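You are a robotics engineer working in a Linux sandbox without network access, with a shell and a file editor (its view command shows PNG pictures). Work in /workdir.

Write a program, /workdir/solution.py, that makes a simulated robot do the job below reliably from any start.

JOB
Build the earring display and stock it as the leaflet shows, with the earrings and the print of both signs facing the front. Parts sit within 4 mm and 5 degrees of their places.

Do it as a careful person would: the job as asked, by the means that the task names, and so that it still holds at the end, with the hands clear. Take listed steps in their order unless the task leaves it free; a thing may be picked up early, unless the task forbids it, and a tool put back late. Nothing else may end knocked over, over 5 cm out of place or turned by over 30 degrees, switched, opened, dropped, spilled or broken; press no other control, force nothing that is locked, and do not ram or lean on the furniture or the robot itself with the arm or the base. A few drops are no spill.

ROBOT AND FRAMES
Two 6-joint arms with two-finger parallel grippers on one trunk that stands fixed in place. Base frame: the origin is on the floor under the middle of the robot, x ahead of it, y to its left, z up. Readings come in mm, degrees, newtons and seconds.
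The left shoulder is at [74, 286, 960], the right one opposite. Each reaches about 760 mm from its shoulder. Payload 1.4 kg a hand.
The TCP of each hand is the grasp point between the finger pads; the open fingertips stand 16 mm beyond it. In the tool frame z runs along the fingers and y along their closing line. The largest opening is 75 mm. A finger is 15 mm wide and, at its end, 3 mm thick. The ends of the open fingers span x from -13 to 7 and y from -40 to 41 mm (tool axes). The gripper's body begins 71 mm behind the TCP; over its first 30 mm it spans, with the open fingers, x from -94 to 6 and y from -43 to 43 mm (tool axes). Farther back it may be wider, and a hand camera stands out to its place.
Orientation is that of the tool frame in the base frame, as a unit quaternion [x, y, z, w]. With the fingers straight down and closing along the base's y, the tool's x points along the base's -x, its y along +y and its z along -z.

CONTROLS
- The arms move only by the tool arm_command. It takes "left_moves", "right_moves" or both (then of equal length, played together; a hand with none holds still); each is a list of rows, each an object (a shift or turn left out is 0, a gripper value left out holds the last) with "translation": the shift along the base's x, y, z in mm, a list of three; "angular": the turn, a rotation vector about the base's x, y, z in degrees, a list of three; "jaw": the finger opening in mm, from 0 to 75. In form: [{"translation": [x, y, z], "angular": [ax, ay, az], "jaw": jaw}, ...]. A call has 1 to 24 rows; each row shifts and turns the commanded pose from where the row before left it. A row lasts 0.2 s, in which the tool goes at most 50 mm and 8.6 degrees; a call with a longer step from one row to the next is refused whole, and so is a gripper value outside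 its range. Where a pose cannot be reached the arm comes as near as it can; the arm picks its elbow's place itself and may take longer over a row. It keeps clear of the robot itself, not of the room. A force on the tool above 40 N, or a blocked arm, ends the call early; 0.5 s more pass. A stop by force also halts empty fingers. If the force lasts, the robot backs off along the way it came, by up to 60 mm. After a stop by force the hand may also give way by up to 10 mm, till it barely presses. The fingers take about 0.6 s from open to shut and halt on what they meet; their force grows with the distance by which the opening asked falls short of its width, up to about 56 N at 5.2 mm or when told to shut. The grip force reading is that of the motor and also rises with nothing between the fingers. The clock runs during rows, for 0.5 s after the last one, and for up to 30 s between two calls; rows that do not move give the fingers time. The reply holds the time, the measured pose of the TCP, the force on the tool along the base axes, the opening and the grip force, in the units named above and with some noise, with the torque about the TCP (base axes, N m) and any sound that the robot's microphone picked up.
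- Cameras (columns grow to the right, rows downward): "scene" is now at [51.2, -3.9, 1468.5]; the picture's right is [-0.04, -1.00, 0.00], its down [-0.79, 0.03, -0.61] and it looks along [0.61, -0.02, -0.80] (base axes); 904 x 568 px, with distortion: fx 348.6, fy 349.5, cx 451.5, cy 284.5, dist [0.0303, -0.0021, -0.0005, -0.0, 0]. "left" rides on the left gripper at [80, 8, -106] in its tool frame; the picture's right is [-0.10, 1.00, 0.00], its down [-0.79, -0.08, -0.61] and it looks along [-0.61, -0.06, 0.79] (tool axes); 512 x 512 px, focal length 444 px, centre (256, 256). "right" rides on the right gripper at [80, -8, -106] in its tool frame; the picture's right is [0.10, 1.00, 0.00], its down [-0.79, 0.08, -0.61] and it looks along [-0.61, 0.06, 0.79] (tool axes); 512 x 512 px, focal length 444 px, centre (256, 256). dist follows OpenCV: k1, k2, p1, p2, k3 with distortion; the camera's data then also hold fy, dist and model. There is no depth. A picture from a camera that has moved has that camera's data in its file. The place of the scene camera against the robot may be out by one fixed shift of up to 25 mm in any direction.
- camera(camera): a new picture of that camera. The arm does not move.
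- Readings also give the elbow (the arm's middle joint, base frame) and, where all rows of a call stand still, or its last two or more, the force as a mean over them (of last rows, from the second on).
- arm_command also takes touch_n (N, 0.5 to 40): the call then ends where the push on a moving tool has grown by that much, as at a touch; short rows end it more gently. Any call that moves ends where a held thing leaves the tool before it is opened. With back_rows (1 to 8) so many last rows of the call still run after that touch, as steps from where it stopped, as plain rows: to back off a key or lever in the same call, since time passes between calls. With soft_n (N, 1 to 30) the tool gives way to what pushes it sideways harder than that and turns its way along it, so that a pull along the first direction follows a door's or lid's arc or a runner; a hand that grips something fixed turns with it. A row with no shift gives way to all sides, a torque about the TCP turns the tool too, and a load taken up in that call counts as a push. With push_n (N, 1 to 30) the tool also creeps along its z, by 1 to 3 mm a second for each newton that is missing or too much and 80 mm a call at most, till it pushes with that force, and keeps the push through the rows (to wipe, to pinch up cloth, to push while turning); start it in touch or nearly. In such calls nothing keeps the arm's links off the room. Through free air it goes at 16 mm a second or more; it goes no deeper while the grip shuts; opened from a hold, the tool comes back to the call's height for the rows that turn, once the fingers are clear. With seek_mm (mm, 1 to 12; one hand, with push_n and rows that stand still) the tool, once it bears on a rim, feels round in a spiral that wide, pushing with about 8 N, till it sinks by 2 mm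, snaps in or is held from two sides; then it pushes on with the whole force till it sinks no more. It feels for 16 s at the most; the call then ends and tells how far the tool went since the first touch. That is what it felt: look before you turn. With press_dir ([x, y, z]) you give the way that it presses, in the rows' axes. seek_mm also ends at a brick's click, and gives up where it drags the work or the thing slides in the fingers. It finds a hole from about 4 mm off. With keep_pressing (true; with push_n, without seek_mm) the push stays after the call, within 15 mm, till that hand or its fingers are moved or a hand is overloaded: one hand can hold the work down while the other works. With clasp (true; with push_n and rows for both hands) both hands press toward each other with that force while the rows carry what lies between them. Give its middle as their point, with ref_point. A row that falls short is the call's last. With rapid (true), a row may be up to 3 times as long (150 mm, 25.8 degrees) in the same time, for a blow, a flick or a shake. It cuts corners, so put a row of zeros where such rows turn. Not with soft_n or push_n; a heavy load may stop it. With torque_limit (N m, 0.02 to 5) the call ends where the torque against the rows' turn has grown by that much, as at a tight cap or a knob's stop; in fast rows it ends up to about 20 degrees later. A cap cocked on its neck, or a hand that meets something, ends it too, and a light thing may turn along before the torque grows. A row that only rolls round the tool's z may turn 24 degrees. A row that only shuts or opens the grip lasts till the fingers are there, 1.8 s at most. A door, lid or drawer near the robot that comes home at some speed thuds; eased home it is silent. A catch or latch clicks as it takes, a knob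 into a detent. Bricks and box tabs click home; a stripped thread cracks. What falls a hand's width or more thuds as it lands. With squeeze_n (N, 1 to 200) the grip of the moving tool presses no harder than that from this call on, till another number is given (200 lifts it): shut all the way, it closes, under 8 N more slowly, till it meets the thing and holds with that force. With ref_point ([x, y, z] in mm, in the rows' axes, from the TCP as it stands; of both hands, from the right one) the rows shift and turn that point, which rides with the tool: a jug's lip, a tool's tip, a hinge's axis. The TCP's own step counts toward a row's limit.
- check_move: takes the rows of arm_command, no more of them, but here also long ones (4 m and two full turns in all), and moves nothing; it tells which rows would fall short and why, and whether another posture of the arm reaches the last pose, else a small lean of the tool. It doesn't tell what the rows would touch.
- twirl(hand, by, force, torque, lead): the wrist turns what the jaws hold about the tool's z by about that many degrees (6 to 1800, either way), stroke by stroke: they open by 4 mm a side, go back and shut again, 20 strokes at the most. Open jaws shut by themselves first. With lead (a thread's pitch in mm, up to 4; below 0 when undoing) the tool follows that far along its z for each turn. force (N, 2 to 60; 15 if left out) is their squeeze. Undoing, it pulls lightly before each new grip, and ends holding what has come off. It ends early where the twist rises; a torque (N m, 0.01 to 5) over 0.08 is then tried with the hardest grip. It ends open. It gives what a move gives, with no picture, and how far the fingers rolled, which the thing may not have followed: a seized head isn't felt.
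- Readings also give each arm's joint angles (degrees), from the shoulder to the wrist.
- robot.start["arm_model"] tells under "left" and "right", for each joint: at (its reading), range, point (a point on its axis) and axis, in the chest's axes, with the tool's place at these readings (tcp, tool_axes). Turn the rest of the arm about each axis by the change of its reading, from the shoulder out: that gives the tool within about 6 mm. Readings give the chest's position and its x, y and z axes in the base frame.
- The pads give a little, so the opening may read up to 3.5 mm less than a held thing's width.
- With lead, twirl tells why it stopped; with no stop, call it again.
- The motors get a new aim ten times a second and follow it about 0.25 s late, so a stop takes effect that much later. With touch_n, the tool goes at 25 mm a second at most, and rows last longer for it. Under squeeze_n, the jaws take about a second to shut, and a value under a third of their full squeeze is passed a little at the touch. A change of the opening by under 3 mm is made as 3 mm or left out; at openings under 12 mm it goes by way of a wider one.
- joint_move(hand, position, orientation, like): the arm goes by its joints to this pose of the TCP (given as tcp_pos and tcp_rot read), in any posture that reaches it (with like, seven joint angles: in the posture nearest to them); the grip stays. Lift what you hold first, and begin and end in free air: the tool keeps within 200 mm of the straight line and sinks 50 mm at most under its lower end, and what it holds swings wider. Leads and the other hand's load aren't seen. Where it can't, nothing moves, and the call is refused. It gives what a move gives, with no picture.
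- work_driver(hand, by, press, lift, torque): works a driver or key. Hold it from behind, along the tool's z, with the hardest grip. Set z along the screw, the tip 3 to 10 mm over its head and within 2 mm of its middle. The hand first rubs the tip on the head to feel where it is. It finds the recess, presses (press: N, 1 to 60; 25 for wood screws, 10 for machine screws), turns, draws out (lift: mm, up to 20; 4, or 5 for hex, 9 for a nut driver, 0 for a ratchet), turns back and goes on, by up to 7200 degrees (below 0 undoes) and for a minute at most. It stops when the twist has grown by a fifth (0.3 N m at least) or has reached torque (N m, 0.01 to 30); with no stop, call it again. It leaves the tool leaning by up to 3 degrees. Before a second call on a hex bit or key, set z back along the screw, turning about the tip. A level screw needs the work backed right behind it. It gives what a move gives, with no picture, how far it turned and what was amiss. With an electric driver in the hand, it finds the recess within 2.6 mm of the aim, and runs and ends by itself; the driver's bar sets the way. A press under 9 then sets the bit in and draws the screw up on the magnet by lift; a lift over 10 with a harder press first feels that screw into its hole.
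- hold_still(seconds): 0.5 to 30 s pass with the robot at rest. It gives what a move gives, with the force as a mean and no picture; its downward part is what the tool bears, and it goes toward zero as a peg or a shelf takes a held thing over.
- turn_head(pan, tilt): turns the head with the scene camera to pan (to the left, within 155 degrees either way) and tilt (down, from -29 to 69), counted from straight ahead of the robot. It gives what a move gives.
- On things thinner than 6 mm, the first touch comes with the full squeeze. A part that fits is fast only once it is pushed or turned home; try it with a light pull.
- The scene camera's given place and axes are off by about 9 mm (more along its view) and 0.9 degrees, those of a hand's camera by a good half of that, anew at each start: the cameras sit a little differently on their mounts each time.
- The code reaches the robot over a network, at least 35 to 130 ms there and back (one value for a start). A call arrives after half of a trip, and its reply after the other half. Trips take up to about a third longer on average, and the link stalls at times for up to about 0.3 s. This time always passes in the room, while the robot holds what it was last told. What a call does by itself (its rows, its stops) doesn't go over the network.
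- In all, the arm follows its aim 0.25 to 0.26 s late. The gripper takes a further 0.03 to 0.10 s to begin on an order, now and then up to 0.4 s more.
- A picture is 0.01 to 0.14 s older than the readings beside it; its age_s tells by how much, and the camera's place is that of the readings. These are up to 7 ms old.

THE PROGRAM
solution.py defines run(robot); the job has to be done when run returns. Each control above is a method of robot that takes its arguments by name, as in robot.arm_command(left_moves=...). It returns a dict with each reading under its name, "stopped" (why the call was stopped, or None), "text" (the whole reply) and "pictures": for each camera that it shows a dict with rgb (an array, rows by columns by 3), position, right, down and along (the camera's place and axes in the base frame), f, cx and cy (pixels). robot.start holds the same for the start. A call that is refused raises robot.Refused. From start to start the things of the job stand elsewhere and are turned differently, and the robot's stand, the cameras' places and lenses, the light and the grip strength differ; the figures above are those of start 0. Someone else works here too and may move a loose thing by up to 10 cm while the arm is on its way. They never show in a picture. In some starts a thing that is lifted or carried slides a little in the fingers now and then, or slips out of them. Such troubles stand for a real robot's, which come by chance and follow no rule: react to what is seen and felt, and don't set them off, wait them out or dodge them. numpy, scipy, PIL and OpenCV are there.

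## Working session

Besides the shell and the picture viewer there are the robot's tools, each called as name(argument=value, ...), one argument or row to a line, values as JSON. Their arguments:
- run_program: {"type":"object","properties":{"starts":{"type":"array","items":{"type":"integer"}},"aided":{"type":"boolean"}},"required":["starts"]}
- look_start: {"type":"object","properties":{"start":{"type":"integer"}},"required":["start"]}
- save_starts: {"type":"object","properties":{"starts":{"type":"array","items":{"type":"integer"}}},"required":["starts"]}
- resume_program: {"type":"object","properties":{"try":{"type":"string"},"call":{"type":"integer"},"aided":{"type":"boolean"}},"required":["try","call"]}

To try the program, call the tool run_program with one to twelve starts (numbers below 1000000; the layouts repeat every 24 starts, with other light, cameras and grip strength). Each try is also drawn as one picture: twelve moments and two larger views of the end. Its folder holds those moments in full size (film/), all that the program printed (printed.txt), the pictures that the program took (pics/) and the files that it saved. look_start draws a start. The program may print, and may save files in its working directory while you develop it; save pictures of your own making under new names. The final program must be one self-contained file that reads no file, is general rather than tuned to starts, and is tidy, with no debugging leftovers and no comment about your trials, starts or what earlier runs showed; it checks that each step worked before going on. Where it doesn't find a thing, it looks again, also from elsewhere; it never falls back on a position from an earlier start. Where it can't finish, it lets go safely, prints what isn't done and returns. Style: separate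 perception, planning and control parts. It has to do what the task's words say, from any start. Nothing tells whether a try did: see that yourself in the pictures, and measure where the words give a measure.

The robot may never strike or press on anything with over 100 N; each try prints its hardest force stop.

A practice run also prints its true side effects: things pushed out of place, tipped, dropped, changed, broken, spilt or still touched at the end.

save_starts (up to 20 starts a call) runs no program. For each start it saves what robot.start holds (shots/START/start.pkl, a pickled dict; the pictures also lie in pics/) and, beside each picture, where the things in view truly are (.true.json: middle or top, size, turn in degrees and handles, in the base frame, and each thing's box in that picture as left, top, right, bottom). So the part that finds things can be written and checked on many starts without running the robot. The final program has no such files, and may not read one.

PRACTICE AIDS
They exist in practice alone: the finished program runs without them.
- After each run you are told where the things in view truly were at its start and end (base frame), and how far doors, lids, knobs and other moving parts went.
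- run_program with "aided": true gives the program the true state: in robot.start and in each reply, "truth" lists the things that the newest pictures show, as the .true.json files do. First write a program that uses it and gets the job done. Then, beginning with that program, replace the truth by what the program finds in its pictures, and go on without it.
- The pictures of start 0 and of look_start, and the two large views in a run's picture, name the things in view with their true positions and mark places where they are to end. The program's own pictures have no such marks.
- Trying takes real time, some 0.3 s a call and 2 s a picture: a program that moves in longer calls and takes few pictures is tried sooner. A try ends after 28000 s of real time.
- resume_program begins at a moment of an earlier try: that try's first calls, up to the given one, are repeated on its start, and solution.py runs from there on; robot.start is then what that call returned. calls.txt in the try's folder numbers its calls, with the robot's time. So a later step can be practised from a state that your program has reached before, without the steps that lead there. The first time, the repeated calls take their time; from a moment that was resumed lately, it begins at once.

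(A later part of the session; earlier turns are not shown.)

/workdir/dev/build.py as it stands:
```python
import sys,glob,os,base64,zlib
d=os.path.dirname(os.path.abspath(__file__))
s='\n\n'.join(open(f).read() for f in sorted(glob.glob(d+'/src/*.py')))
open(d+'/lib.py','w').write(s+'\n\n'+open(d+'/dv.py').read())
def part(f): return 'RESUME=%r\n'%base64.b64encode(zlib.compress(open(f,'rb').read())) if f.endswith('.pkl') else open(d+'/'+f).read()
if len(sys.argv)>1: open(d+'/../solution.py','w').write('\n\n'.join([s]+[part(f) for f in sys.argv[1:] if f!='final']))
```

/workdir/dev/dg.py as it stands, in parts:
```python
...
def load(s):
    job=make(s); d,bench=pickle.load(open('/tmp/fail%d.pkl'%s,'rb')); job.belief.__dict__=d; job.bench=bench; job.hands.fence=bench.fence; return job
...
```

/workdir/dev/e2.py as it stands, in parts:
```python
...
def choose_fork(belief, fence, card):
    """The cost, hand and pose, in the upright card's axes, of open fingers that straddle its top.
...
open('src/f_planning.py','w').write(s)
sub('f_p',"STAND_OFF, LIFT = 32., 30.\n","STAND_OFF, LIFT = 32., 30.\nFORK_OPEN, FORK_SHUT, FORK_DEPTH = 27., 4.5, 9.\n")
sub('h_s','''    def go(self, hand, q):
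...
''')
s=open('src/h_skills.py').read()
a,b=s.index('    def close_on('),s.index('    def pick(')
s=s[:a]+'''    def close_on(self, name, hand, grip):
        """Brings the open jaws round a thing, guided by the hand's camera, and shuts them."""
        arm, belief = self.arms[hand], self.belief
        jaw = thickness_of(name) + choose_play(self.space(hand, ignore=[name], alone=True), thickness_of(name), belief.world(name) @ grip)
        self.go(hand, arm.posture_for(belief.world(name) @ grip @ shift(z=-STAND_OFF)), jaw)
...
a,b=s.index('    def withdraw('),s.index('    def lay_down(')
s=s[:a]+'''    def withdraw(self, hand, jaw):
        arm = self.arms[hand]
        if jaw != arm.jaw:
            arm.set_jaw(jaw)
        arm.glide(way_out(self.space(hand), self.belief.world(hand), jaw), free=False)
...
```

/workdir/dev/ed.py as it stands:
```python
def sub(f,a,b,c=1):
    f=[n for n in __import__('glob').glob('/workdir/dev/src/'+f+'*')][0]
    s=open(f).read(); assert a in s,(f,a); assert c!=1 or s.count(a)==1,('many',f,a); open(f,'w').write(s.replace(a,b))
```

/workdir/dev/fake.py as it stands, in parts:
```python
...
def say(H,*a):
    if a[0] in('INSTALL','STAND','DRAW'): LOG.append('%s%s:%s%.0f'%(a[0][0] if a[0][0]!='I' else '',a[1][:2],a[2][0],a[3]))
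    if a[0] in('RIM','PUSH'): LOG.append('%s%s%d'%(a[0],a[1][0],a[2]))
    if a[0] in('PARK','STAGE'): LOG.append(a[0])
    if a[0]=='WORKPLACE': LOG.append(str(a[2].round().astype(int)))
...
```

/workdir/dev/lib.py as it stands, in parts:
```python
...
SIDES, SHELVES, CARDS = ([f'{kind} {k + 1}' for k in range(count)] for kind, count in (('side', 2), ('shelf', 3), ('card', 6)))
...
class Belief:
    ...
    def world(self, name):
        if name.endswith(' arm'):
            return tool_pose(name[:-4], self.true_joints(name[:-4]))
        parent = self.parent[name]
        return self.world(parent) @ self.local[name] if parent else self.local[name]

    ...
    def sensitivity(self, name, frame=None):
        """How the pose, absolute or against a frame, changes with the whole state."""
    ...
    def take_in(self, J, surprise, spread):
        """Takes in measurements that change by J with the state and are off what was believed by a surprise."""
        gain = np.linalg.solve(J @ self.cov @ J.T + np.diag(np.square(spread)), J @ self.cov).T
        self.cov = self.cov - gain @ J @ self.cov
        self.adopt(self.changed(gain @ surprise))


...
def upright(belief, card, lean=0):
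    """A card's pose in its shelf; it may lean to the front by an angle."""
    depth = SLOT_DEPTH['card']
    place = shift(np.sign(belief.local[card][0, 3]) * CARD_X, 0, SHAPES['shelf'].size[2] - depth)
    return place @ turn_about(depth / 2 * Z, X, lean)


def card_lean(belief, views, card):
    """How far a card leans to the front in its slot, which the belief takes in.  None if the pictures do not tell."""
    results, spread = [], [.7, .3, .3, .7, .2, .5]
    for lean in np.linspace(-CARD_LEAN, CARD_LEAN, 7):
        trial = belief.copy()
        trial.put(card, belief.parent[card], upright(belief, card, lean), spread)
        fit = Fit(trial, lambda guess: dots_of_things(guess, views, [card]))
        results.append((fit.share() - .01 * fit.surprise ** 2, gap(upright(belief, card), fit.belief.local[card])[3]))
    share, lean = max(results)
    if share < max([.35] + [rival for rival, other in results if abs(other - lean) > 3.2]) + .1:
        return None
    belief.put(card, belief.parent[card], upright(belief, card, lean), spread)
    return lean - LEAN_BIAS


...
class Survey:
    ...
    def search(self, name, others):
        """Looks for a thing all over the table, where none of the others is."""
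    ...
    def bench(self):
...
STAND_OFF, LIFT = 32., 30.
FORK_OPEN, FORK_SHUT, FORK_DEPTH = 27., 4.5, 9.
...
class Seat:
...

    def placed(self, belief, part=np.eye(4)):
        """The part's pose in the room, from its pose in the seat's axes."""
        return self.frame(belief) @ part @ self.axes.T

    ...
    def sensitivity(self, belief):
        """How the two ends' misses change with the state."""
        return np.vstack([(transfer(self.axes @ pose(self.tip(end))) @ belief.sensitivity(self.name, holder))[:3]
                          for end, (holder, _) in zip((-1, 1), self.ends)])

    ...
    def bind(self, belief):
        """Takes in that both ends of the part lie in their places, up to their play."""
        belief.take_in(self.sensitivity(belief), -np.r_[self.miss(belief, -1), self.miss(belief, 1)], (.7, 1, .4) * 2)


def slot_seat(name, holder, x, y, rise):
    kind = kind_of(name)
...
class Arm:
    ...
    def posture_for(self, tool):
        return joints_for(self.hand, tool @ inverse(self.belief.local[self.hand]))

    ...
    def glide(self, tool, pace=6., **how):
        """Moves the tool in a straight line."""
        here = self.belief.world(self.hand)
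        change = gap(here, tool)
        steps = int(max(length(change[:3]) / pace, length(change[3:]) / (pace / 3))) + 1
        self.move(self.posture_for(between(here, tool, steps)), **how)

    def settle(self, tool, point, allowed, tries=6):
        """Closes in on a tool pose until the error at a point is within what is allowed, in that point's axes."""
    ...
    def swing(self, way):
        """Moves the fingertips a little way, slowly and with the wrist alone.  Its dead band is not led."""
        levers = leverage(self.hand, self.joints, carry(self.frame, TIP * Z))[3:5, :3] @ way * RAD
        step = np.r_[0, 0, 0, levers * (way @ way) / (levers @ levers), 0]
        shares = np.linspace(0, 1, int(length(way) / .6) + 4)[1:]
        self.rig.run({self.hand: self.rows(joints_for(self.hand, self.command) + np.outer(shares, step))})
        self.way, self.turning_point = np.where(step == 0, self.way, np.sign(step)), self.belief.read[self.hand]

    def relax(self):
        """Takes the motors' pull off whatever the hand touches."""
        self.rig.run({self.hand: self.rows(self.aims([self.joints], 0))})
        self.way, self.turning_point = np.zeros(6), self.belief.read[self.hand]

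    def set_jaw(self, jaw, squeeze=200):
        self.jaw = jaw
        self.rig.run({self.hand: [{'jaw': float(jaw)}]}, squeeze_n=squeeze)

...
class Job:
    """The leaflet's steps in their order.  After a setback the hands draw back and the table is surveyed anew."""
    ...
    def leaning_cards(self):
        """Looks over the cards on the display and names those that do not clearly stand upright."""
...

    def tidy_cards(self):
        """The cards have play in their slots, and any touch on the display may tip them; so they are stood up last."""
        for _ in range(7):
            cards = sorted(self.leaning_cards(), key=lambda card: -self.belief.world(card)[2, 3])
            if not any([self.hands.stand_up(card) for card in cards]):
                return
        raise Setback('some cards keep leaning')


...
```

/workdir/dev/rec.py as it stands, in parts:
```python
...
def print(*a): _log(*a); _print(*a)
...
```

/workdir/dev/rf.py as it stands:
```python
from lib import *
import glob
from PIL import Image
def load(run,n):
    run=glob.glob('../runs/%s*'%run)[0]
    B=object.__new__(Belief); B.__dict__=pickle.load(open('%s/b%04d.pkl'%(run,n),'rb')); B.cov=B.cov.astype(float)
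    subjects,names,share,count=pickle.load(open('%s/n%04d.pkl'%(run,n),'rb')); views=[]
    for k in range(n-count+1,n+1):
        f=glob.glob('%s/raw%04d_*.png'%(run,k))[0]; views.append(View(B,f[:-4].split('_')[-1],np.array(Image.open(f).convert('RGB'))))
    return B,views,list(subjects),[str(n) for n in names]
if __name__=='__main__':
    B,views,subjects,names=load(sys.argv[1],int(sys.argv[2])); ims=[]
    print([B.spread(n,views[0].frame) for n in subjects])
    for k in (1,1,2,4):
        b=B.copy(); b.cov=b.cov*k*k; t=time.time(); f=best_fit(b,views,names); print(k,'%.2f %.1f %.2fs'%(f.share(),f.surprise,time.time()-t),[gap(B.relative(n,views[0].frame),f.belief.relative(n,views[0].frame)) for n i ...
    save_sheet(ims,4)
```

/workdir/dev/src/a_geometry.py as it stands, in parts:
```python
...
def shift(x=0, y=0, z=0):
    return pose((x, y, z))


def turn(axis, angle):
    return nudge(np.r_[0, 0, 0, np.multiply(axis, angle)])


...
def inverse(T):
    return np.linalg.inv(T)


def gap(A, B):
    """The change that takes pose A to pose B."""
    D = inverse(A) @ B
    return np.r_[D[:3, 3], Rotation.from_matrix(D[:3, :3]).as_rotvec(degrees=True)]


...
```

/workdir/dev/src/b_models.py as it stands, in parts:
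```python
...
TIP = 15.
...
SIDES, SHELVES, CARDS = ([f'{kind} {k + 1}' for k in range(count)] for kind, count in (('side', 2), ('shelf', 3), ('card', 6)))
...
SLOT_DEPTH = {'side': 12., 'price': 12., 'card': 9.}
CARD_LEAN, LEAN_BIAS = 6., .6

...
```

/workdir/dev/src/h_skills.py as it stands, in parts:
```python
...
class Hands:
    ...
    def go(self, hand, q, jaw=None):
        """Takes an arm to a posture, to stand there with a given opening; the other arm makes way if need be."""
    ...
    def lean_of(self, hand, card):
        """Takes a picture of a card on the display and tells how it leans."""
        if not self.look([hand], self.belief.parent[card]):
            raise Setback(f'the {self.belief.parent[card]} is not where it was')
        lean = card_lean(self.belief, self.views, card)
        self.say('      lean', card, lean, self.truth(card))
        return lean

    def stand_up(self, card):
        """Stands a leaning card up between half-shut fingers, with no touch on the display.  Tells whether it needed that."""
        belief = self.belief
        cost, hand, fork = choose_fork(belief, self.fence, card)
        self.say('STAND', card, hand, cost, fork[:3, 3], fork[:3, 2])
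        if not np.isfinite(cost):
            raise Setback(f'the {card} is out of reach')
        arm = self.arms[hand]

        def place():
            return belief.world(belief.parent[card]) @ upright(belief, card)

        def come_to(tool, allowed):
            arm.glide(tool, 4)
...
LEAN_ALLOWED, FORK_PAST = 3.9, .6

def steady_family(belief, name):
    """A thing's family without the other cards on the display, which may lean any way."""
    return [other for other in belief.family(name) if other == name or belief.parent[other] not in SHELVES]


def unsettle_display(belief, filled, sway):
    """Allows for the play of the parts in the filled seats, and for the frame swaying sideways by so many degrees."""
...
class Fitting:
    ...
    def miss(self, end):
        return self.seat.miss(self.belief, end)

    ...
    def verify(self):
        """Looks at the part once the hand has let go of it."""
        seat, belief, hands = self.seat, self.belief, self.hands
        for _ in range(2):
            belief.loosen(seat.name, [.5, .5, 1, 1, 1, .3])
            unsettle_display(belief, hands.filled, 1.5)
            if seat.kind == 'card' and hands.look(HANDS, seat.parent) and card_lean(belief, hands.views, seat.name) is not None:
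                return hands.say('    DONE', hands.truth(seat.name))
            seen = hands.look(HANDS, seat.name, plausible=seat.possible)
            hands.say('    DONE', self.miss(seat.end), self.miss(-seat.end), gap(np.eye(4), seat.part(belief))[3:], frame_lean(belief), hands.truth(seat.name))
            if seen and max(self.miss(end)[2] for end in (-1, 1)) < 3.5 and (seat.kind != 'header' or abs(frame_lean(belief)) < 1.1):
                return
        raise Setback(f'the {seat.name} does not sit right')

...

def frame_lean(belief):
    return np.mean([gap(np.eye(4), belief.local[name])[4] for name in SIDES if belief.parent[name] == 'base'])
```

```bash
cd /workdir/dev; cat > q1.py <<'E'
import pickle,sys,numpy as np
L=pickle.load(open('/workdir/runs/%s/log.pkl'%sys.argv[1],'rb')); h=sys.argv[2]; a,b=map(int,sys.argv[3:5]); t0=None
for n,name,kw,r in L:
    if a<=n<=b:
        rows=kw.get(h+'_moves',[]); d=np.sum([x.get('translation',[0,0,0]) for x in rows],0) if rows else ''
        print(n,name[:6],len(rows),[x['jaw'] for x in rows if 'jaw' in x],kw.get('squeeze_n',''),np.round(d,1) if rows else '','t%.1f'%r['time'],r[h+'_tcp_pos'],r[h+'_opening'],r[h+'_gripper_force'])
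E
ls ../runs/028_start50 | grep -v "^raw\|^fit\|^b0\|^n0\|^b1\|^n1"; python3 q1.py 028_start50 left 752 790; awk '$1>=752 && $1<=790' ../runs/028_start50/say.txt | cut -c1-110
```

```text
calls.txt
film
film.png
log.pkl
pics
printed.txt
say.txt
solution.py
752 arm_co 1 []  [ 9.4 -1.2  9.5] t1033.9 [474.7, 8.4, 940.9] 27.0 0.1
753 arm_co 1 []  [-9.3  0.6 -1.8] t1034.9 [470.3, 9.1, 939.2] 27.0 0.0
754 arm_co 1 []  [3.7 3.3 4.5] t1035.7 [470.4, 11.5, 939.6] 27.0 0.0
754       at [3.1,-3.3,3.7,0.2,0.7,0.2]
755       lean card 2 7.23 T[468,-3,897]/-93/6
758       at [-0.4,0.,0.3,0.,0.1,0.3]
759       lean card 2 7.26 T[468,-3,897]/-93/6
764       at [-0.1,-1.2,-1.,0.3,-0.6,-0.3]
765       shut 8.10
766       lean card 2 1.73 T[470,-3,897]/-93/0
767       open
768       lean card 2 7.25 T[468,-3,897]/-93/6
771       at [-0.3,0.5,-0.,-0.1,-0.3,-0.3]
772       shut 8.10
773       lean card 2 None T[471,-3,897]/-93/2
774       open
775       lean card 2 -4.09 T[473,-3,897]/-93/6
779       at [-1.1,0.6,0.,-0.2,-0.1,-0.1]
780       shut 8.20
781       lean card 2 None T[471,-3,897]/-93/0
782       open
783       lean card 2 7.06 T[468,-3,897]/-93/6
785       at [-1.3,0.3,-0.8,-0.3,-0.5,0.2]
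786       shut 8.50
787       lean card 2 -4.27 T[473,-3,897]/-93/6
789       lean card 2 None T[473,-3,897]/-93/6
790       openTraceback (most recent call last):
  File "/workdir/dev/q1.py", line 6, in <module>
    print(n,name[:6],len(rows),[x['jaw'] for x in rows if 'jaw' in x],kw.get('squeeze_n',''),np.round(d,1) if rows else '','t%.1f'%r['time'],r[h+'_tcp_pos'],r[h+'_opening'],r[h+'_gripper_force'])
                                                                                                                                   ~^^^^^^^^
KeyError: 'time'
```

```bash
cd /workdir/dev; sed -i 's/if a<=n<=b:/if a<=n<=b and "time" in r:/' q1.py; python3 q1.py 028_start50 left 759 790
```

```text
760 arm_co 1 []  [ -1.5   0.1 -17.5] t1041.3 [474.0, 8.4, 930.7] 27.0 0.0
761 arm_co 1 []  [ 4.3 -2.9  0.9] t1042.1 [476.0, 7.6, 929.9] 27.0 0.0
762 arm_co 1 []  [-6.7 -2.6 16.1] t1043.1 [472.8, 6.4, 930.5] 27.0 0.0
763 arm_co 1 []  [7.1 2.  1.3] t1044.0 [476.9, 6.5, 933.6] 27.0 0.1
764 arm_co 1 []  [-5.1  4.3 -4.8] t1044.8 [473.5, 9.3, 931.5] 27.0 0.1
765 arm_co 1 [7.578181289931018] 5 [0 0 0] t1046.8 [472.8, 9.8, 931.8] 8.1 0.1
767 arm_co 1 [27.0] 200 [0 0 0] t1048.7 [472.7, 9.8, 931.9] 27.0 0.0
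769 arm_co 1 []  [ -1.1  -3.4 -12.9] t1050.3 [472.4, 8.1, 930.5] 27.0 0.0
770 arm_co 1 []  [7.  2.9 0.9] t1051.1 [477.6, 8.4, 930.2] 27.0 0.1
771 arm_co 1 []  [-8.4 -4.8 11.8] t1051.9 [474.4, 7.1, 931.0] 27.0 0.0
772 arm_co 1 [7.578181289931018] 5 [0 0 0] t1053.7 [473.3, 7.6, 932.2] 8.1 0.0
774 arm_co 1 [27.0] 200 [0 0 0] t1055.6 [473.2, 7.4, 932.4] 27.0 0.0
776 arm_co 1 []  [1.8 0.4 1.6] t1057.2 [473.7, 7.3, 932.8] 27.0 0.1
777 arm_co 1 []  [-2.4 -1.9 -1.6] t1058.0 [472.6, 6.7, 932.3] 27.0 0.1
778 arm_co 1 []  [ -0.8   0.3 -14.4] t1058.8 [472.8, 5.9, 931.4] 27.0 0.1
779 arm_co 1 []  [-0.2 -0.6 -0.3] t1059.6 [472.7, 5.9, 931.4] 27.0 0.0
780 arm_co 1 [7.578181289931018] 5 [0 0 0] t1061.9 [471.9, 4.8, 927.1] 8.2 0.0
782 arm_co 1 [27.0] 200 [0 0 0] t1064.0 [471.9, 4.8, 927.1] 27.2 0.0
784 arm_co 2 []  [5.2 5.6 1.5] t1065.9 [473.9, 7.1, 928.8] 27.2 0.1
785 arm_co 1 []  [ 3.8 -2.8 17.9] t1066.7 [475.3, 6.9, 931.3] 27.2 0.1
786 arm_co 1 [7.578181289931018] 5 [0 0 0] t1068.5 [477.3, 5.9, 936.0] 8.5 0.1
788 arm_co 7 []  [-2.8  1.  -0.9] t1071.4 [476.0, 7.0, 936.0] 8.5 0.1
790 arm_co 1 [27.0] 200 [0 0 0] t1073.2 [476.0, 6.8, 940.1] 27.6 0.0
```

```bash
cd /workdir/dev; python3 - <<'E'
import pickle,numpy as np
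L=pickle.load(open('/workdir/runs/028_start50/log.pkl','rb'))
for n,name,kw,r in L:
    if n==766:
        T=r['truth']; T=T['things'] if isinstance(T,dict) else T
        for t in T[:14]: print({k:v for k,v in t.items() if k in('name','centre','yaw','tilt')})
        print(T[3].keys())
# swings
p=None
for run in ('028_start50','028_start27','028_start31'):
  L=pickle.load(open('/workdir/runs/%s/log.pkl'%run,'rb')); out=[]
  last=None; jaw=0
  for n,name,kw,r in L:
    if name!='arm_command': continue
    for h in('left','right'):
        rows=kw.get(h+'_moves',[])
        if last and rows and 4<r[h+'_opening']<10 and n>700 and 'jaw' not in rows[0] and len(rows)>3 and np.abs(rows[0]['translation']).max()<1:
            d=np.sum([x['translation'] for x in rows],0); a=np.array(r[h+'_tcp_pos'])-last[h+'_tcp_pos']; out.append('%.1f>%.1f'%(np.linalg.norm(d),a@d/np.linalg.norm(d)))
    last=r
  print(run,' '.join(out[:60]))
E
```

```text
{'name': 'display base', 'centre': [425.0, 37.0, 750.0], 'yaw': -93.0, 'tilt': 0}
{'name': 'stepped side', 'centre': [447.0, 121.0, 855.0], 'yaw': -93.0, 'tilt': 0}
{'name': 'stepped side', 'centre': [438.0, -49.0, 855.0], 'yaw': -93.0, 'tilt': 0}
{'name': 'display shelf', 'centre': [474.0, 34.0, 870.0], 'yaw': 87.0, 'tilt': 0}
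{'name': 'display shelf', 'centre': [391.0, 38.0, 786.0], 'yaw': 87.0, 'tilt': 0}
{'name': 'display shelf', 'centre': [433.0, 36.0, 828.0], 'yaw': -93.0, 'tilt': 0}
{'name': 'pink earring card', 'centre': [389.0, 75.0, 813.0], 'yaw': -93.0, 'tilt': 6}
{'name': 'teal earring card', 'centre': [472.0, 71.0, 897.0], 'yaw': -93.0, 'tilt': 6}
{'name': 'white earring card', 'centre': [431.0, 74.0, 855.0], 'yaw': -93.0, 'tilt': 6}
{'name': 'pink earring card', 'centre': [426.0, 1.0, 855.0], 'yaw': -93.0, 'tilt': 6}
{'name': 'teal earring card', 'centre': [384.0, 1.0, 813.0], 'yaw': -93.0, 'tilt': 6}
{'name': 'white earring card', 'centre': [470.0, -3.0, 897.0], 'yaw': -93.0, 'tilt': 0}
{'name': 'header sign', 'centre': [504.0, 32.0, 958.0], 'yaw': -93.0, 'tilt': 0}
{'name': 'price sign', 'centre': [346.0, 41.0, 769.0], 'yaw': -93.0, 'tilt': 0}
dict_keys(['name', 'centre', 'size', 'yaw', 'tilt', 'foot_top_z'])
028_start50 3.1>1.5 1.6>0.2 2.5>0.6 2.8>2.2 2.2>0.5 2.4>0.4 2.1>0.0 2.0>2.5 3.4>0.4 3.4>4.5 1.9>1.3 1.9>0.9 1.7>-0.1 1.8>0.2 2.1>1.0 1.9>1.6 2.2>0.9 2.3>0.2 2.3>2.7 4.1>2.0 2.5>3.1 1.7>1.1 2.4>2.1 3.8>2.9 3.6>1.9 3.1>1.6 2.0>2.2 3.2>2.3 1.8>0.6 1.6>3.1 3.1>0.4 3.1>2.8 1.6>1.1 2.7>0.4 3.8>2.7 1.7>1.2 3.1>2.0 3.2>0.4 3.2>3.4 2.1>0.4 2.8>0.8 2.1>1.5 1.8>-0.5 2.4>1.2 1.6>0.6 1.6>-0.0 1.6>2.2 2.1>2.0 2.4>0.9 2.3>2.7 2.8>0.5 2.4>0.3 2.3>1.9 3.2>2.5 1.8>-0.0 3.0>2.3 2.9>1.8 3.1>2.0 1.8>1.8 2.5>3.3
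028_start27 2.3>2.3 4.5>3.3 3.5>2.5 2.0>2.6 3.2>2.0 2.1>1.9 1.8>1.7 5.2>2.4 3.7>3.0 2.4>2.1 2.2>1.6 2.0>-0.0 2.3>-0.2 2.2>1.2 2.1>1.8 1.7>1.4 1.8>-0.2 1.8>1.3 2.9>1.2 2.9>2.3 1.8>2.1 2.4>0.9
028_start31 3.9>2.1 1.8>1.0 2.9>1.5 2.1>2.1 2.4>2.1 3.2>1.5 3.2>3.4 3.1>3.4 1.8>-0.1 1.8>3.8 4.1>5.2 3.0>2.3 3.3>2.1 4.5>4.2 2.9>1.2 2.0>2.2 2.8>1.0 3.0>0.8 2.2>4.0 1.9>2.2 2.0>0.5 1.8>0.5 1.6>1.1 1.7>0.1 1.7>0.8 1.8>2.6 2.8>1.6 2.2>0.6 1.8>2.3
```

```bash
cd /workdir/dev; python3 - <<'E'
from ed import sub
sub('b_m',"CARD_LEAN, LEAN_BIAS = 6., .6","CARD_LEAN = 6.")
sub('d_v',"return lean - LEAN_BIAS","return lean")
sub('f_s',"""        belief.take_in(self.sensitivity(belief), -np.r_[self.miss(belief, -1), self.miss(belief, 1)], (.7, 1, .4) * 2)
""","""        belief.take_in(self.sensitivity(belief), -np.r_[self.miss(belief, -1), self.miss(belief, 1)], (.7, 1, .4) * 2)
        if self.kind == 'shelf':
            belief.take_in(belief.sensitivity(self.name, 'base')[3:4], -self.tilt(belief)[:1], [.15])
""")
sub('f_s',"""    def placed(self""","""    def tilt(self, belief):
        return gap(np.eye(4), self.part(belief))[3:]

    def placed(self""")
sub('h_s',"""        seat, belief, hands = self.seat, self.belief, self.hands
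        for _ in range(2):
""","""        seat, belief, hands = self.seat, self.belief, self.hands
        if seat.kind == 'shelf':
            belief.local[seat.name] = belief.local[seat.name] @ turn(X, -seat.tilt(belief)[0])
        for _ in range(2):
""")
s=open('src/h_skills.py').read()
a=s.index("    def stand_up(self, card):"); b=s.index("def steady_family")
s=s[:a].rstrip()+'\n\n\n'+s[b:]
a=s.index("def frame_lean")
s=s[:a]+'''LEAN_ALLOWED = 3.6
LEAN_TO_REST = (-2.6, .2)


class Righting:
    """Stands a leaning card up by closing the fingers on its top, step by step and with no touch on the display."""

    def __init__(self, hands, card, hand, fork):
        self.hands, self.belief, self.card, self.hand, self.fork = hands, hands.belief, card, hand, fork
        self.arm, self.slant = hands.arms[hand], FORK_DEPTH * abs(fork[2, 1])

    def place(self):
        return self.belief.world(self.belief.parent[self.card]) @ upright(self.belief, self.card)

    def lean(self):
        return self.hands.lean_of(self.hand, self.card)

    def stands(self):
        lean = self.lean()
        return lean is not None and abs(lean) < LEAN_ALLOWED

    def offset(self):
        """How far behind the upright card the gap between the fingers lies."""
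        return (inverse(self.place()) @ self.belief.world(self.hand) @ inverse(self.fork))[1] @ np.r_[0, 0, 55, 1]

    def come_to(self, tool):
        self.arm.glide(tool, 4)
        self.arm.settle(tool, tool @ shift(z=TIP), np.array([4, 1.5, 2, 3, 3, 2]), 4)
        self.arm.relax()

    def run(self):
        """Tells whether the card had to be touched."""
        self.hands.go(self.hand, self.arm.posture_for(shift(z=STAND_OFF) @ self.place() @ self.fork), FORK_OPEN)
        unsettle_display(self.belief, self.hands.filled, .5)
        for height in (FORK_DEPTH + 5, 0):
            if self.stands():
                return False
            self.come_to(shift(z=height) @ self.place() @ self.fork)
        for _ in range(4):
            if self.stands():
                break
            self.push()
        self.arm.set_jaw(FORK_OPEN, squeeze=5)
        self.arm.glide(shift(z=STAND_OFF) @ self.belief.world(self.hand), 4)
        return True

    def centre(self, goal):
        for _ in range(3):
            if abs(goal - self.offset()) > 1:
                self.arm.swing((goal - self.offset()) * self.place()[:3, 1])
                self.hands.say('      swing', goal, self.offset())

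    def push(self):
        """The earrings make a card heavy in front, so it comes to rest upright only from a slight lean to the back."""
        self.arm.set_jaw(20 + self.slant, squeeze=5)
        self.centre(2.5)
        for jaw in (14, 11, 8, 5):
            self.arm.set_jaw(jaw + self.slant, squeeze=5)
            lean = self.lean()
            self.hands.say('      jaw', self.arm.opening - self.slant, self.offset())
            if lean is not None and LEAN_TO_REST[0] < lean < LEAN_TO_REST[1]:
                break
        self.release()

    def release(self):
        self.arm.set_jaw(20 + self.slant, squeeze=5)
        self.hands.say('      open')


'''+s[a:]
open('src/h_skills.py','w').write(s)
sub('j_j',"""            if not any([self.hands.stand_up(card) for card in cards]):""","""            if not any([self.stand_up(card) for card in cards]):""")
sub('j_j',"""    def tidy_cards(self):""","""    def stand_up(self, card):
        cost, hand, fork = choose_fork(self.belief, self.bench.fence, card)
        self.hands.say('STAND', card, hand, cost, fork[:3, 3], fork[:3, 2])
        return np.isfinite(cost) and Righting(self.hands, card, hand, fork).run()

    def tidy_cards(self):""")
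sub('f_p',"FORK_OPEN, FORK_SHUT, FORK_DEPTH = 27., 4.5, 9.","FORK_OPEN, FORK_DEPTH = 27., 9.")
E
cat > exp.py <<'E'
class Exp(Righting):
    mode=0
    def release(self):
        if self.mode%2:
            for _ in range(2): self.arm.set_jaw(self.arm.jaw+3.2,squeeze=5)
        self.arm.set_jaw(20+self.slant,squeeze=5); self.hands.say('      open',self.mode%2)
    def run(self):
        self.hands.go(self.hand, self.arm.posture_for(shift(z=STAND_OFF) @ self.place() @ self.fork), FORK_OPEN)
        unsettle_display(self.belief, self.hands.filled, .5)
        for height in (FORK_DEPTH + 5, 0):
            self.lean(); self.come_to(shift(z=height) @ self.place() @ self.fork)
        for self.mode in range(6):
            self.hands.say('TRIAL',self.mode)
            if self.stands():
                way=-1 if self.mode%3 else 1
                self.arm.set_jaw(14+self.slant,squeeze=5); self.centre(9*way); self.centre(0); self.lean()
            self.push(); self.lean()
        self.arm.set_jaw(FORK_OPEN, squeeze=5)
        self.arm.glide(shift(z=STAND_OFF) @ self.belief.world(self.hand), 4)
def _tidy(self):
    self.leaning_cards()
    for card in CARDS:
        cost, hand, fork = choose_fork(self.belief, self.bench.fence, card)
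        self.hands.say('STAND', card, hand, cost, fork[:3, 3], fork[:3, 2])
        if np.isfinite(cost): Exp(self.hands,card,hand,fork).run()
    self.leaning_cards()
Job.tidy_cards=_tidy
E
python3 build.py dv.py exp.py rec.py; cat all.sh; python3 -c "import lib"
```

```text
export OMP_NUM_THREADS=1 OPENBLAS_NUM_THREADS=1
n=$#; a=(); b=(); i=0; for s in "$@"; do if (( i%2 )); then b+=($s); else a+=($s); fi; i=$((i+1)); done
python3 fake.py ${a[@]} > /tmp/a.txt 2>&1 & python3 fake.py ${b[@]} > /tmp/b.txt 2>&1; wait; cat /tmp/a.txt /tmp/b.txt | sort -n
```

run_program(
  starts=[52],
  aided=true,
)

```text
start 52: the program ran to its end; ended at 1932 s after 1456 calls; force stops 0; side effects: none; picture: runs/029_start52/film.png
truly, at the start (base frame, mm): display base middle [550.0, -24.0, 750.0], turned -92.0 degrees; stepped side middle [619.0, 245.0, 851.0], turned -82.0 degrees; stepped side middle [630.0, 165.0, 851.0], turned -82.0 degrees; display shelf middle [376.0, 219.0, 746.0], turned -101.0 degrees; display shelf middle [495.0, 230.0, 746.0], turned -93.0 degrees; display shelf middle [385.0, -39.0, 746.0], turned -91.0 degrees; pink earring card middle [526.0, -326.0, 774.0], turned -78.0 degrees; teal earring card middle [440.0, -255.0, 774.0], turned -78.0 degrees; white earring card middle [543.0, -412.0, 774.0], turned -78.0 degrees; pink earring card middle [475.0, -426.0, 774.0], turned -78.0 degrees; teal earring card middle [508.0, -241.0, 774.0], turned -78.0 degrees; white earring card middle [457.0, -341.0, 774.0], turned -78.0 degrees; header sign middle [665.0, -298.0, 766.0], turned -78.0 degrees; price sign middle [596.0, -312.0, 765.0], turned -78.0 degrees; card rest middle [562.0, -319.0, 749.0], turned -78.0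 degrees; floor fan vanes middle [487.0, -716.0, 990.0], turned to 0.0 degrees (shut 0.0, open 180.0)
truly, at the end (base frame, mm): display base middle [372.0, -55.0, 750.0], turned -94.0 degrees; stepped side middle [395.0, 29.0, 855.0], turned -94.0 degrees; stepped side middle [384.0, -141.0, 855.0], turned -94.0 degrees; display shelf middle [422.0, -58.0, 870.0], turned -94.0 degrees; display shelf middle [338.0, -53.0, 786.0], turned -94.0 degrees; display shelf middle [380.0, -56.0, 828.0], turned -94.0 degrees; pink earring card middle [341.0, -17.0, 813.0], turned -94.0 degrees; teal earring card middle [420.0, -21.0, 897.0], turned -94.0 degrees; white earring card middle [378.0, -19.0, 855.0], turned -94.0 degrees; pink earring card middle [373.0, -92.0, 855.0], turned -94.0 degrees; teal earring card middle [331.0, -90.0, 813.0], turned -94.0 degrees; white earring card middle [420.0, -96.0, 897.0], turned -94.0 degrees; header sign middle [451.0, -60.0, 958.0], turned -94.0 degrees; price sign middle [292.0, -49.0, 769.0], turned -95.0 degrees; card rest middle [430.0, -346.0, 749.0], turned -78.0 degrees; candle lid middle [450.0, 485.0, 748.0], turned -90.0 degrees
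truly, parts that move: floor fan vanes turns from 0 (shut) to 180 (open) degrees: 0 at the start, 0 to 0 on the way, 0 at the end
Setback: the base is not where it was.
Setback: the card rest is not at the hand.
```

```bash
cd /workdir/dev; cat > st2.py <<'E'
import re,sys,glob
for run in sys.argv[1:]:
    f=glob.glob('/workdir/runs/%s*/say.txt'%run)[0]; out=[]
    for l in open(f):
        w=l.split()
        if ' STAND ' in l: out.append(w[0]+' c'+w[3]+w[4][0]+' '+w[-1]+':')
        elif 'TRIAL' in l: out.append('   T'+w[2])
        elif out and ' lean card' in l:
            m=re.search(r'card \d (\S+) (?:T\[(\d+),.*/(\d+)|-)$',l.strip())
            if m: out[-1]+=' %s/%s'%(m[1][:4].rstrip('.'),m[3])
        elif out and w[1:2]==['jaw']: out[-1]+='(%.0f,%.1f)'%(float(w[2]),float(w[3]))
        elif out and w[1:2]==['swing']: out[-1]+=' s%.1f'%float(w[3])
        elif out and w[1:2]==['open']: out[-1]+=' open'+''.join(w[2:])
        elif 'LEANS' in l: out.append(l.strip())
    print(run); print('\n'.join(out))
E
python3 st2.py 029_start52; grep -n -B3 -A12 "Setback" ../runs/029_start52/say.txt | cut -c1-150 | tail -32
```

```text
029_start52
822 LEANS [6.2, 5.8, 6.0, 6.0, 6.1, 6.2] ['/6', '/6', '/6', '/6', '/6', '/6']
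822 c1r [0.,0.3,-0.9]: 7.21/6 7.38/6
   T0 7.60/6 s1.2 s1.6 4.42/2(13,1.1) -3.0/6(10,1.1) -3.0/6(8,1.1) -3.3/6(5,1.1) open0 -3.4/6
   T1 -3.4/6 s-5.2 s-8.8 s-4.9 s0.9 4.33/2 -3.4/6(13,2.0) -3.4/6(10,1.9) -3.3/6(8,2.9) -3.1/6(5,2.9) open1 -3.7/6
   T2 -3.6/6 -3.6/6(13,1.9) -3.6/6(9,1.9) -3.7/6(9,1.9) None/6(5,1.8) open0 -3.7/6
   T3 -3.6/6 -3.7/6(14,1.7) -3.7/6(10,1.7) -3.7/6(8,1.7) -3.1/6(5,1.7) open1 -3.6/6
   T4 -3.6/6 -3.7/6(14,1.7) -3.7/6(10,1.7) -3.1/6(6,1.7) -3.1/6(5,1.7) open0 -3.6/6
   T5 -3.6/6 -3.7/6(13,1.4) -3.7/6(9,1.6) -3.7/6(9,1.5) -3.1/6(4,1.5) open1 -3.7/6
920 c2r [0.,0.3,-0.9]: 6.43/6 6.73/6
   T0 6.82/6 s2.4 4.03/3(15,2.4) -4.4/6(12,2.4) -4.4/6(8,2.3) -2.4/4(4,2.3) open0 -2.4/4
   T1 -2.4/4 s-5.9 s-8.1 s-5.5 s0.7 3.61/2 3.66/2(13,1.7) -3.6/6(9,1.2) -2.6/5(8,1.1) -1.0/3(4,1.1) open1 -0.4/3
   T2 -0.4/3 s-5.6 s-9.4 s-3.6 s0.6 6.66/5 s1.4 s2.9 -3.6/6(13,4.2) -3.6/6(12,4.4) -3.6/6(8,4.4) -3.6/6(4,3.2) open0 -3.5/6
   T3 -3.5/6 s7.0 s7.8 s8.0 s6.4 s0.8 -3.0/6 s2.7 -3.5/6(13,2.4) -3.5/6(12,2.3) -3.5/6(8,2.3) -3.3/6(6,2.1) open1 -3.5/6
   T4 -3.4/6 s-6.3 s-8.2 s-4.1 s-1.2 s0.1 4.14/2 s2.0 -3.5/6(13,2.2) -3.5/6(12,2.2) -3.6/6(9,2.3) -3.0/5(4,2.3) open0 -3.5/6
   T5 -3.6/6 s-4.8 s-7.8 s-9.8 s-5.7 s1.2 s1.1 5.35/3 s1.6 5.41/3(14,1.4) -3.6/6(10,1.4) -3.5/6(7,1.5) -2.7/5(5,1.6) open1 -2.4/5
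1049 c3r [0.,0.,-1.]: 5.79/6 5.99/6
   T0 6.01/6 s1.9 3.95/4(13,1.7) -5.8/6(10,1.8) -5.4/5(9,1.9) -0.2/0(4,1.5) open0 5.95/6
   T1 5.98/6 4.04/4(13,1.6) -5.1/5(11,1.5) 0.42/1(7,1.6) 0.01/0(5,1.2) open1 6.03/6
   T2 6.14/6 3.99/4(13,1.4) -5.8/6(14,1.4) 1.72/1(8,1.5) 0.18/0(6,1.4) open0 -1.2/2
   T3 -1.3/2 s7.8 s8.5 s6.4 s-0.6 -5.8/6 s0.0 s0.7 s2.6 -5.8/6(15,2.2) -5.9/6(10,2.3) -0.0/0(8,2.5) open1 -5.8/6
   T4 -5.9/6 -5.9/6(13,2.6) None/6(11,2.7) -3.4/4(9,2.7) -4.1/3(6,3.7) open0 -3.8/3
   T5 -2.5/3 s-4.7 s-7.7 s-10.3 s-2.2 s0.4 5.81/6 s0.7 s2.6 2.10/3(13,3.3) -6.1/6(11,3.8) None/6(7,3.7) -0.2/0(6,1.9) open1 -2.3/2
1156 c4r [0.,0.1,-1.]: 6.27/6 6.39/6
   T0 6.45/6 4.12/4(14,1.9) 0.51/1(10,1.9) -5.7/6(8,2.4) -0.3/1(4,1.7) open0 6.15/6
   T1 6.16/6 5.37/5(14,1.7) 3.19/3(10,1.7) -5.4/5(9,1.7) -0.1/1(5,1.6) open1 1.91/1
   T2 1.90/1 s-6.1 s-8.4 s-3.7 s0.4 6.10/6 s1.8 4.47/5(14,2.2) 2.57/3(12,2.3) -5.5/6(8,2.3) -0.5/1(6,2.4) open0 5.97/6
   T3 5.94/6 3.78/4(14,2.5) -5.8/6(10,2.6) -0.2/0(9,2.6) open1 -5.9/6
   T4 -5.9/6 -6.0/6(13,2.8) -6.0/6(11,2.8) -5.7/6(7,2.8) -0.6/1(6,2.5) open0 5.91/6
   T5 5.88/6 3.33/3(13,2.6) -5.9/6(11,2.7) -5.5/5(7,2.7) -0.1/0(6,2.1) open1 6.02/6
1249 c5r [0.,0.1,-1.]: -6.3/6 -6.2/6
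   T0 -6.1/6 s0.1 s2.5 -5.7/6(13,3.1) -4.4/6(9,3.1) -4.3/6(9,3.0) None/6(6,3.4) open0 -4.2/6
   T1 -4.2/6 s2.8 -4.3/6(13,3.2) None/6(9,2.9) None/6(8,3.3) None/5(5,2.5) open1 -4.2/6
   T2 -4.3/6 -4.2/6(13,2.5) None/6(11,2.5) None/6(6,2.5) None/6(6,2.5) open0 -4.2/6
   T3 -4.3/6 -4.3/6(13,2.6) None/6(9,2.6) None/6(9,2.6) None/6(5,2.6) open1 -4.3/6
   T4 -4.3/6 -4.3/6(13,2.6) None/6(9,2.6) None/6(9,2.5) None/6(6,2.5) open0 -4.2/6
   T5 -4.2/6 -4.2/6(13,2.3) None/6(11,2.5) None/6(7,2.7) 0.41/1(6,1.0) open1 -1.6/3
1340 c6r [0.,0.1,-1.]: 5.83/6 6.01/6
   T0 5.97/6 s0.2 s2.9 3.44/3(14,2.7) -6.0/6(9,2.7) None/6(8,2.7) None/3(4,2.7) open0 -3.2/3
   T1 -3.3/3 s-4.5 s-8.2 s-4.9 s-1.8 s0.7 5.85/6 4.66/5(13,1.7) -5.4/5(9,1.7) -5.4/5(9,1.7) -1.1/1(5,1.8) open1 1.28/1
   T2 1.26/1 s-6.8 s-8.8 s-4.6 s0.0 6.01/6 s2.7 -5.9/6(14,3.4) -5.9/6(10,3.4) -5.8/6(9,3.4) -4.0/4(4,3.2) open0 -4.1/4
   T3 -4.1/4 -4.1/4(13,3.3) -4.1/4(9,3.3) -4.1/4(9,3.4) -4.6/5(5,3.5) open1 -5.0/5
   T4 -5.0/5 s3.7 s3.2 -4.7/5(13,2.5) -5.0/5(11,2.9) None/5(7,2.8) 0.50/3(5,-0.7) open0 6.09/6
   T5 6.11/6 s2.2 -5.9/6(13,3.1) -5.9/6(12,3.1) -5.7/6(8,3.1) -0.5/0(6,2.2) open1 6.04/6
1452 LEANS [6.0, -5.8, 5.9, 6.2, -2.7, 5.8] ['/6', '/6', '/6', '/6', '/3', '/6']
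13-44 RIM right 25 25 [101.8,60.2,25.7] [-0.,0.6,-0.8]
14-48   look 0.29 s3.8 base=0.29/39 BAD
15:Setback: the base is not where it was.
16-   search base 0.74 [504.  -8. -91.]
17-51 WORKPLACE [503.6,-8.,-91.1] [385.,-55.,-93.] 18
18-51 RIM left 18 18 [-101.8,62.2,26.1] [-0.,0.5,-0.9]
19-64    rim [-8.6,-1.6,-8.4,0.5,-0.8,-0.2]
20-73    rim [0.7,1.3,0.8,-0.,0.3,0.2]
21-77    slide [-33.6,-15.3,1.2] lag [-3.6,2.6,2.9] F 17.00 slip [-0.2,-2.9,0.8] 26.60
22-80    slide [-40.1,-11.7,4.] lag [-4.6,1.9,4.6] F 17.57 slip [-0.,-2.3,0.8] 26.60
23-83    slide [-40.1,-11.,2.9] lag [-1.9,1.7,3.3] F 18.62 slip [-0.,-2.3,0.8] 26.60
24-86    slide [-14.5,-1.1,-1.7] lag [1.6,2.,0.8] F 19.02 slip [0.1,-1.5,0.5] 26.60
25-88 INSTALL side 2 left 3.71 1 [0.,13.5,69.2] [-0.,0.8,-0.6]
26-98 close 38.00 [0.5,-1.9,-0.,0.1,-0.3,0.1]
27-102 held 5.60 [-0.3,0.1,-3.1,0.3,-2.8,-0.1]
--
213-785 PUSH right 21 21 [4.1,-129.5,23.1] [-0.3,-0.,-1.]
214-795   look 0.20 s0.7 card rest=0.20/19 BAD
215-795    slide [37.1,9.9,-0.6] lag [-23.4,0.8,2.2] F 6.00 slip [0.,-0.4,9.4] 0.00
216:Setback: the card rest is not at the hand.
217-801 PUSH right 13 13 [4.1,-129.5,23.1] [-0.3,-0.,-1.]
218-810    slide [58.7,12.7,-3.7] lag [-8.8,-5.5,-2.9] F 6.00 slip [-0.7,-2.6,0.6] 0.00
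219-813    slide [36.6,3.3,-2.9] lag [-24.3,-7.9,-2.3] F 3.62 slip [3.4,-23.3,0.] 0.00
220-822 LEANS [6.2, 5.8, 6.0, 6.0, 6.1, 6.2] ['/6', '/6', '/6', '/6', '/6', '/6']
221-822 STAND card 1 right 1.92 [0.,-3.6,65.4] [0.,0.3,-0.9]
222-825       lean card 1 7.21 T[419,-21,897]/-94/6
223-829       lean card 1 7.38 T[419,-21,897]/-94/6
224-832 TRIAL 0
225-833       lean card 1 7.60 T[419,-21,897]/-94/6
226-835       swing 2.50 1.16
227-836       swing 2.50 1.63
228-838       lean card 1 4.42 T[421,-21,897]/-94/2
```

```bash
cd /workdir/dev; cat ln.py; grep "lean card [15]" ../runs/029_start52/say.txt | awk 'NR%9==2' | head -12
```

```text
from lib import *
from rf import load
ims=[]
run=sys.argv[1]
for a in sys.argv[2:]:
    n,card=a.split(':'); card='card '+card
    B,views,*_=load(run,int(n)); v=views[0]
    fit=best_fit(B,views,steady_family(B,B.parent[card]),[v.camera,B.parent[card]]); B=fit.belief
    lean=card_lean(B,views,card); f=Fit(B,lambda g:dots_of_things(g,views,[card]))
    k=4; im=cv2.resize(v.image.clip(0,255).astype(np.uint8),None,fx=k,fy=k,interpolation=cv2.INTER_CUBIC)
    for F in (fit,f):
        for u,t in zip(F.spots.pixels,F.trust): cv2.circle(im,tuple(((u+.5)*k-.5).round().astype(int)),1,(0,255,0) if t>.3 else (255,0,0),-1)
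    c=(v.project(carry(B.relative(card,v.frame),np.array([[0,0,30.]])))[0]*k).astype(int); c=c.clip((300,500),(2048-300,2048-500))
    ims.append(im[c[1]-500:c[1]+500,c[0]-300:c[0]+300][::-1,::-1].copy()); print(n,lean,gap(upright(B,card),f.belief.local[card]),gap(np.eye(4),B.local[B.parent[card]])[3:])
save_sheet(ims,3)
829       lean card 1 7.38 T[419,-21,897]/-94/6
856       lean card 1 -3.46 T[424,-21,897]/-94/6
876       lean card 1 None T[424,-21,897]/-94/6
896       lean card 1 -3.70 T[424,-21,897]/-94/6
914       lean card 1 -3.18 T[424,-21,897]/-94/6
1271       lean card 5 -4.27 T[341,-16,813]/-94/6
1292       lean card 5 None T[342,-17,813]/-94/6
1312       lean card 5 -4.31 T[342,-17,813]/-94/6
1330       lean card 5 None T[342,-17,813]/-94/6
```

```bash
cd /workdir/dev; python3 ln.py 029_start52 829:1 856:1 1271:5; python3 -c "
import cv2; im=cv2.imread('/tmp/s.png'); cv2.imwrite('/tmp/s.png',cv2.resize(im,None,fx=.8,fy=.8,interpolation=cv2.INTER_AREA))"
```

```text
829 7.373699197383495 [ 0.04  0.29 -0.08  7.91 -0.02  0.01] [-2.21  0.19  0.05]
856 -3.4649836819991293 [-0.4  -0.26 -0.03 -3.35 -0.1  -0.11] [-2.54  0.63  0.08]
1271 -4.26659063343818 [-0.65 -0.08 -0.   -4.41 -0.17 -0.6 ] [-1.67  0.33  0.7 ]
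```

View /tmp/s.png

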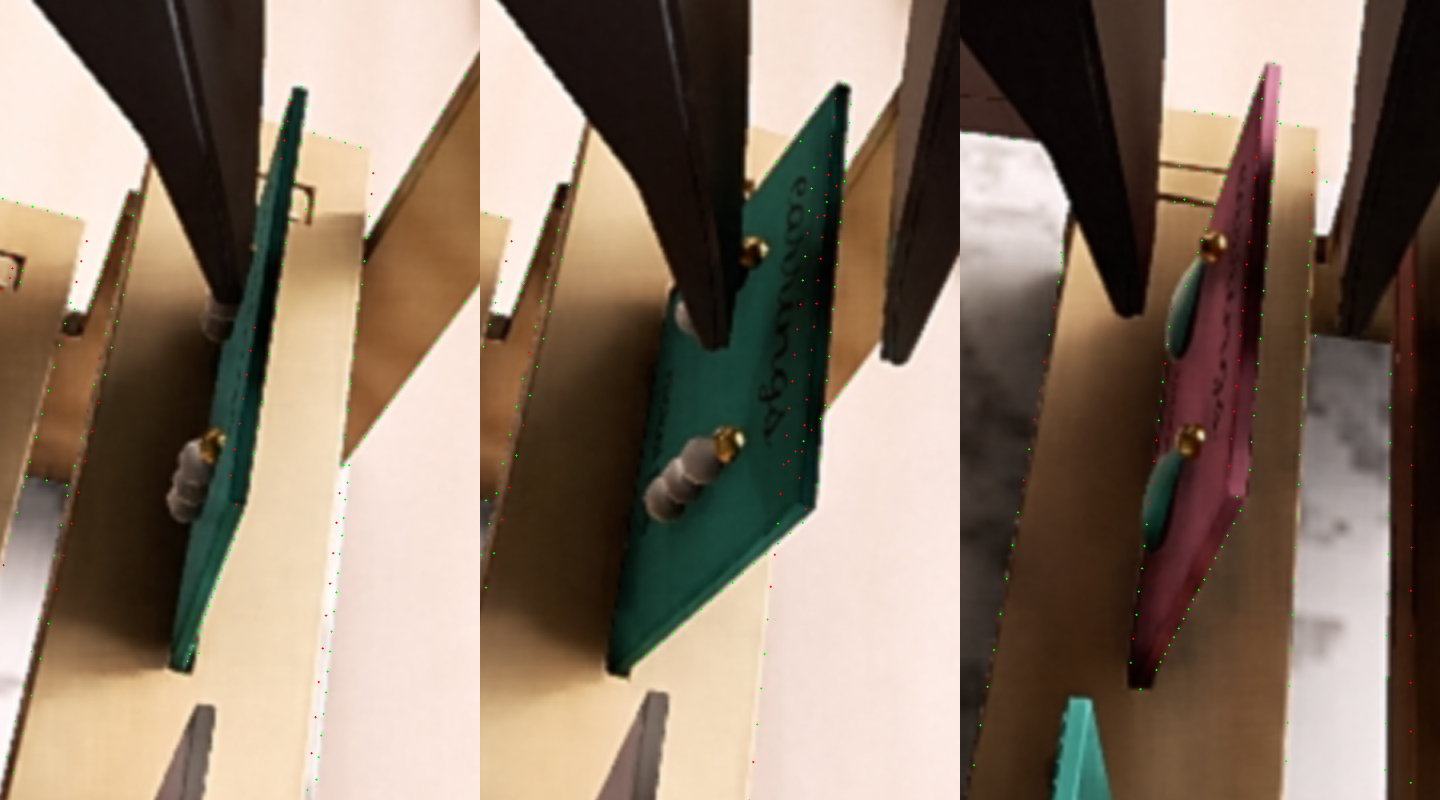

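```bash
cd /workdir/dev; cat > q2.py <<'E'
from lib import *
import glob
run=sys.argv[1]; last=None
for f in sorted(glob.glob('/workdir/runs/%s/b[0-9]*.pkl'%run)):
    B=object.__new__(Belief); B.__dict__=pickle.load(open(f,'rb')); n=int(f[-8:-4])
    r=np.array([gap(np.eye(4),B.local[s])[3] if B.parent.get(s)=='base' else 0 for s in SHELVES])
    if last is None or np.abs(r-last).max()>.5: print(n,r,[B.local[s][:3,3] for s in SHELVES if B.parent.get(s)=='base'][-1:],pickle.load(open(f.replace('/b','/n'),'rb'))[0]); last=r
E
python3 q2.py 029_start52 | head -40
```

```text
12 [0 0 0] [] ('card rest', 'side rest', 'base', 'shelf 1', 'shelf 2', 'shelf 3')
829 [-2.01  0.24  0.25] [array([-0.12,  7.56, 81.82])] ('shelf 1',)
853 [-2.52  0.19  0.18] [array([-0.1 ,  7.56, 81.87])] ('shelf 1',)
867 [-3.02  0.17  0.13] [array([-0.03,  7.54, 81.92])] ('shelf 1',)
922 [-0.54  0.24  0.19] [array([-1.25,  6.85, 82.05])] ('shelf 1',)
927 [-1.12  0.22  0.18] [array([-0.49,  6.67, 82.1 ])] ('shelf 1',)
956 [-2.2   0.01  0.09] [array([-0.64,  6.5 , 82.16])] ('shelf 1',)
1051 [-0.4   0.06  0.22] [array([-0.65,  6.62, 82.11])] ('shelf 3',)
1127 [-0.55 -0.45  0.4 ] [array([-1.03,  6.86, 82.12])] ('shelf 3',)
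1131 [-0.57 -0.48  1.39] [array([-0.26,  6.82, 82.32])] ('shelf 3',)
1144 [-0.6  -0.52  0.85] [array([-0.26,  6.88, 82.45])] ('shelf 3',)
1158 [0.01 0.05 0.36] [array([-0.44,  6.7 , 82.35])] ('shelf 2',)
1191 [-0.5  -0.01  0.4 ] [array([-0.46,  7.22, 82.17])] ('shelf 2',)
1265 [-0.05 -1.09  0.3 ] [array([ 0.02,  7.21, 81.77])] ('shelf 2',)
1271 [-0.03 -1.68  0.31] [array([-0.05,  7.25, 81.79])] ('shelf 2',)
1342 [0.23 0.04 0.34] [array([-0.3 ,  7.35, 81.72])] ('shelf 3',)
1395 [ 0.16 -0.48  0.29] [array([-0.53,  7.22, 81.73])] ('shelf 3',)
```

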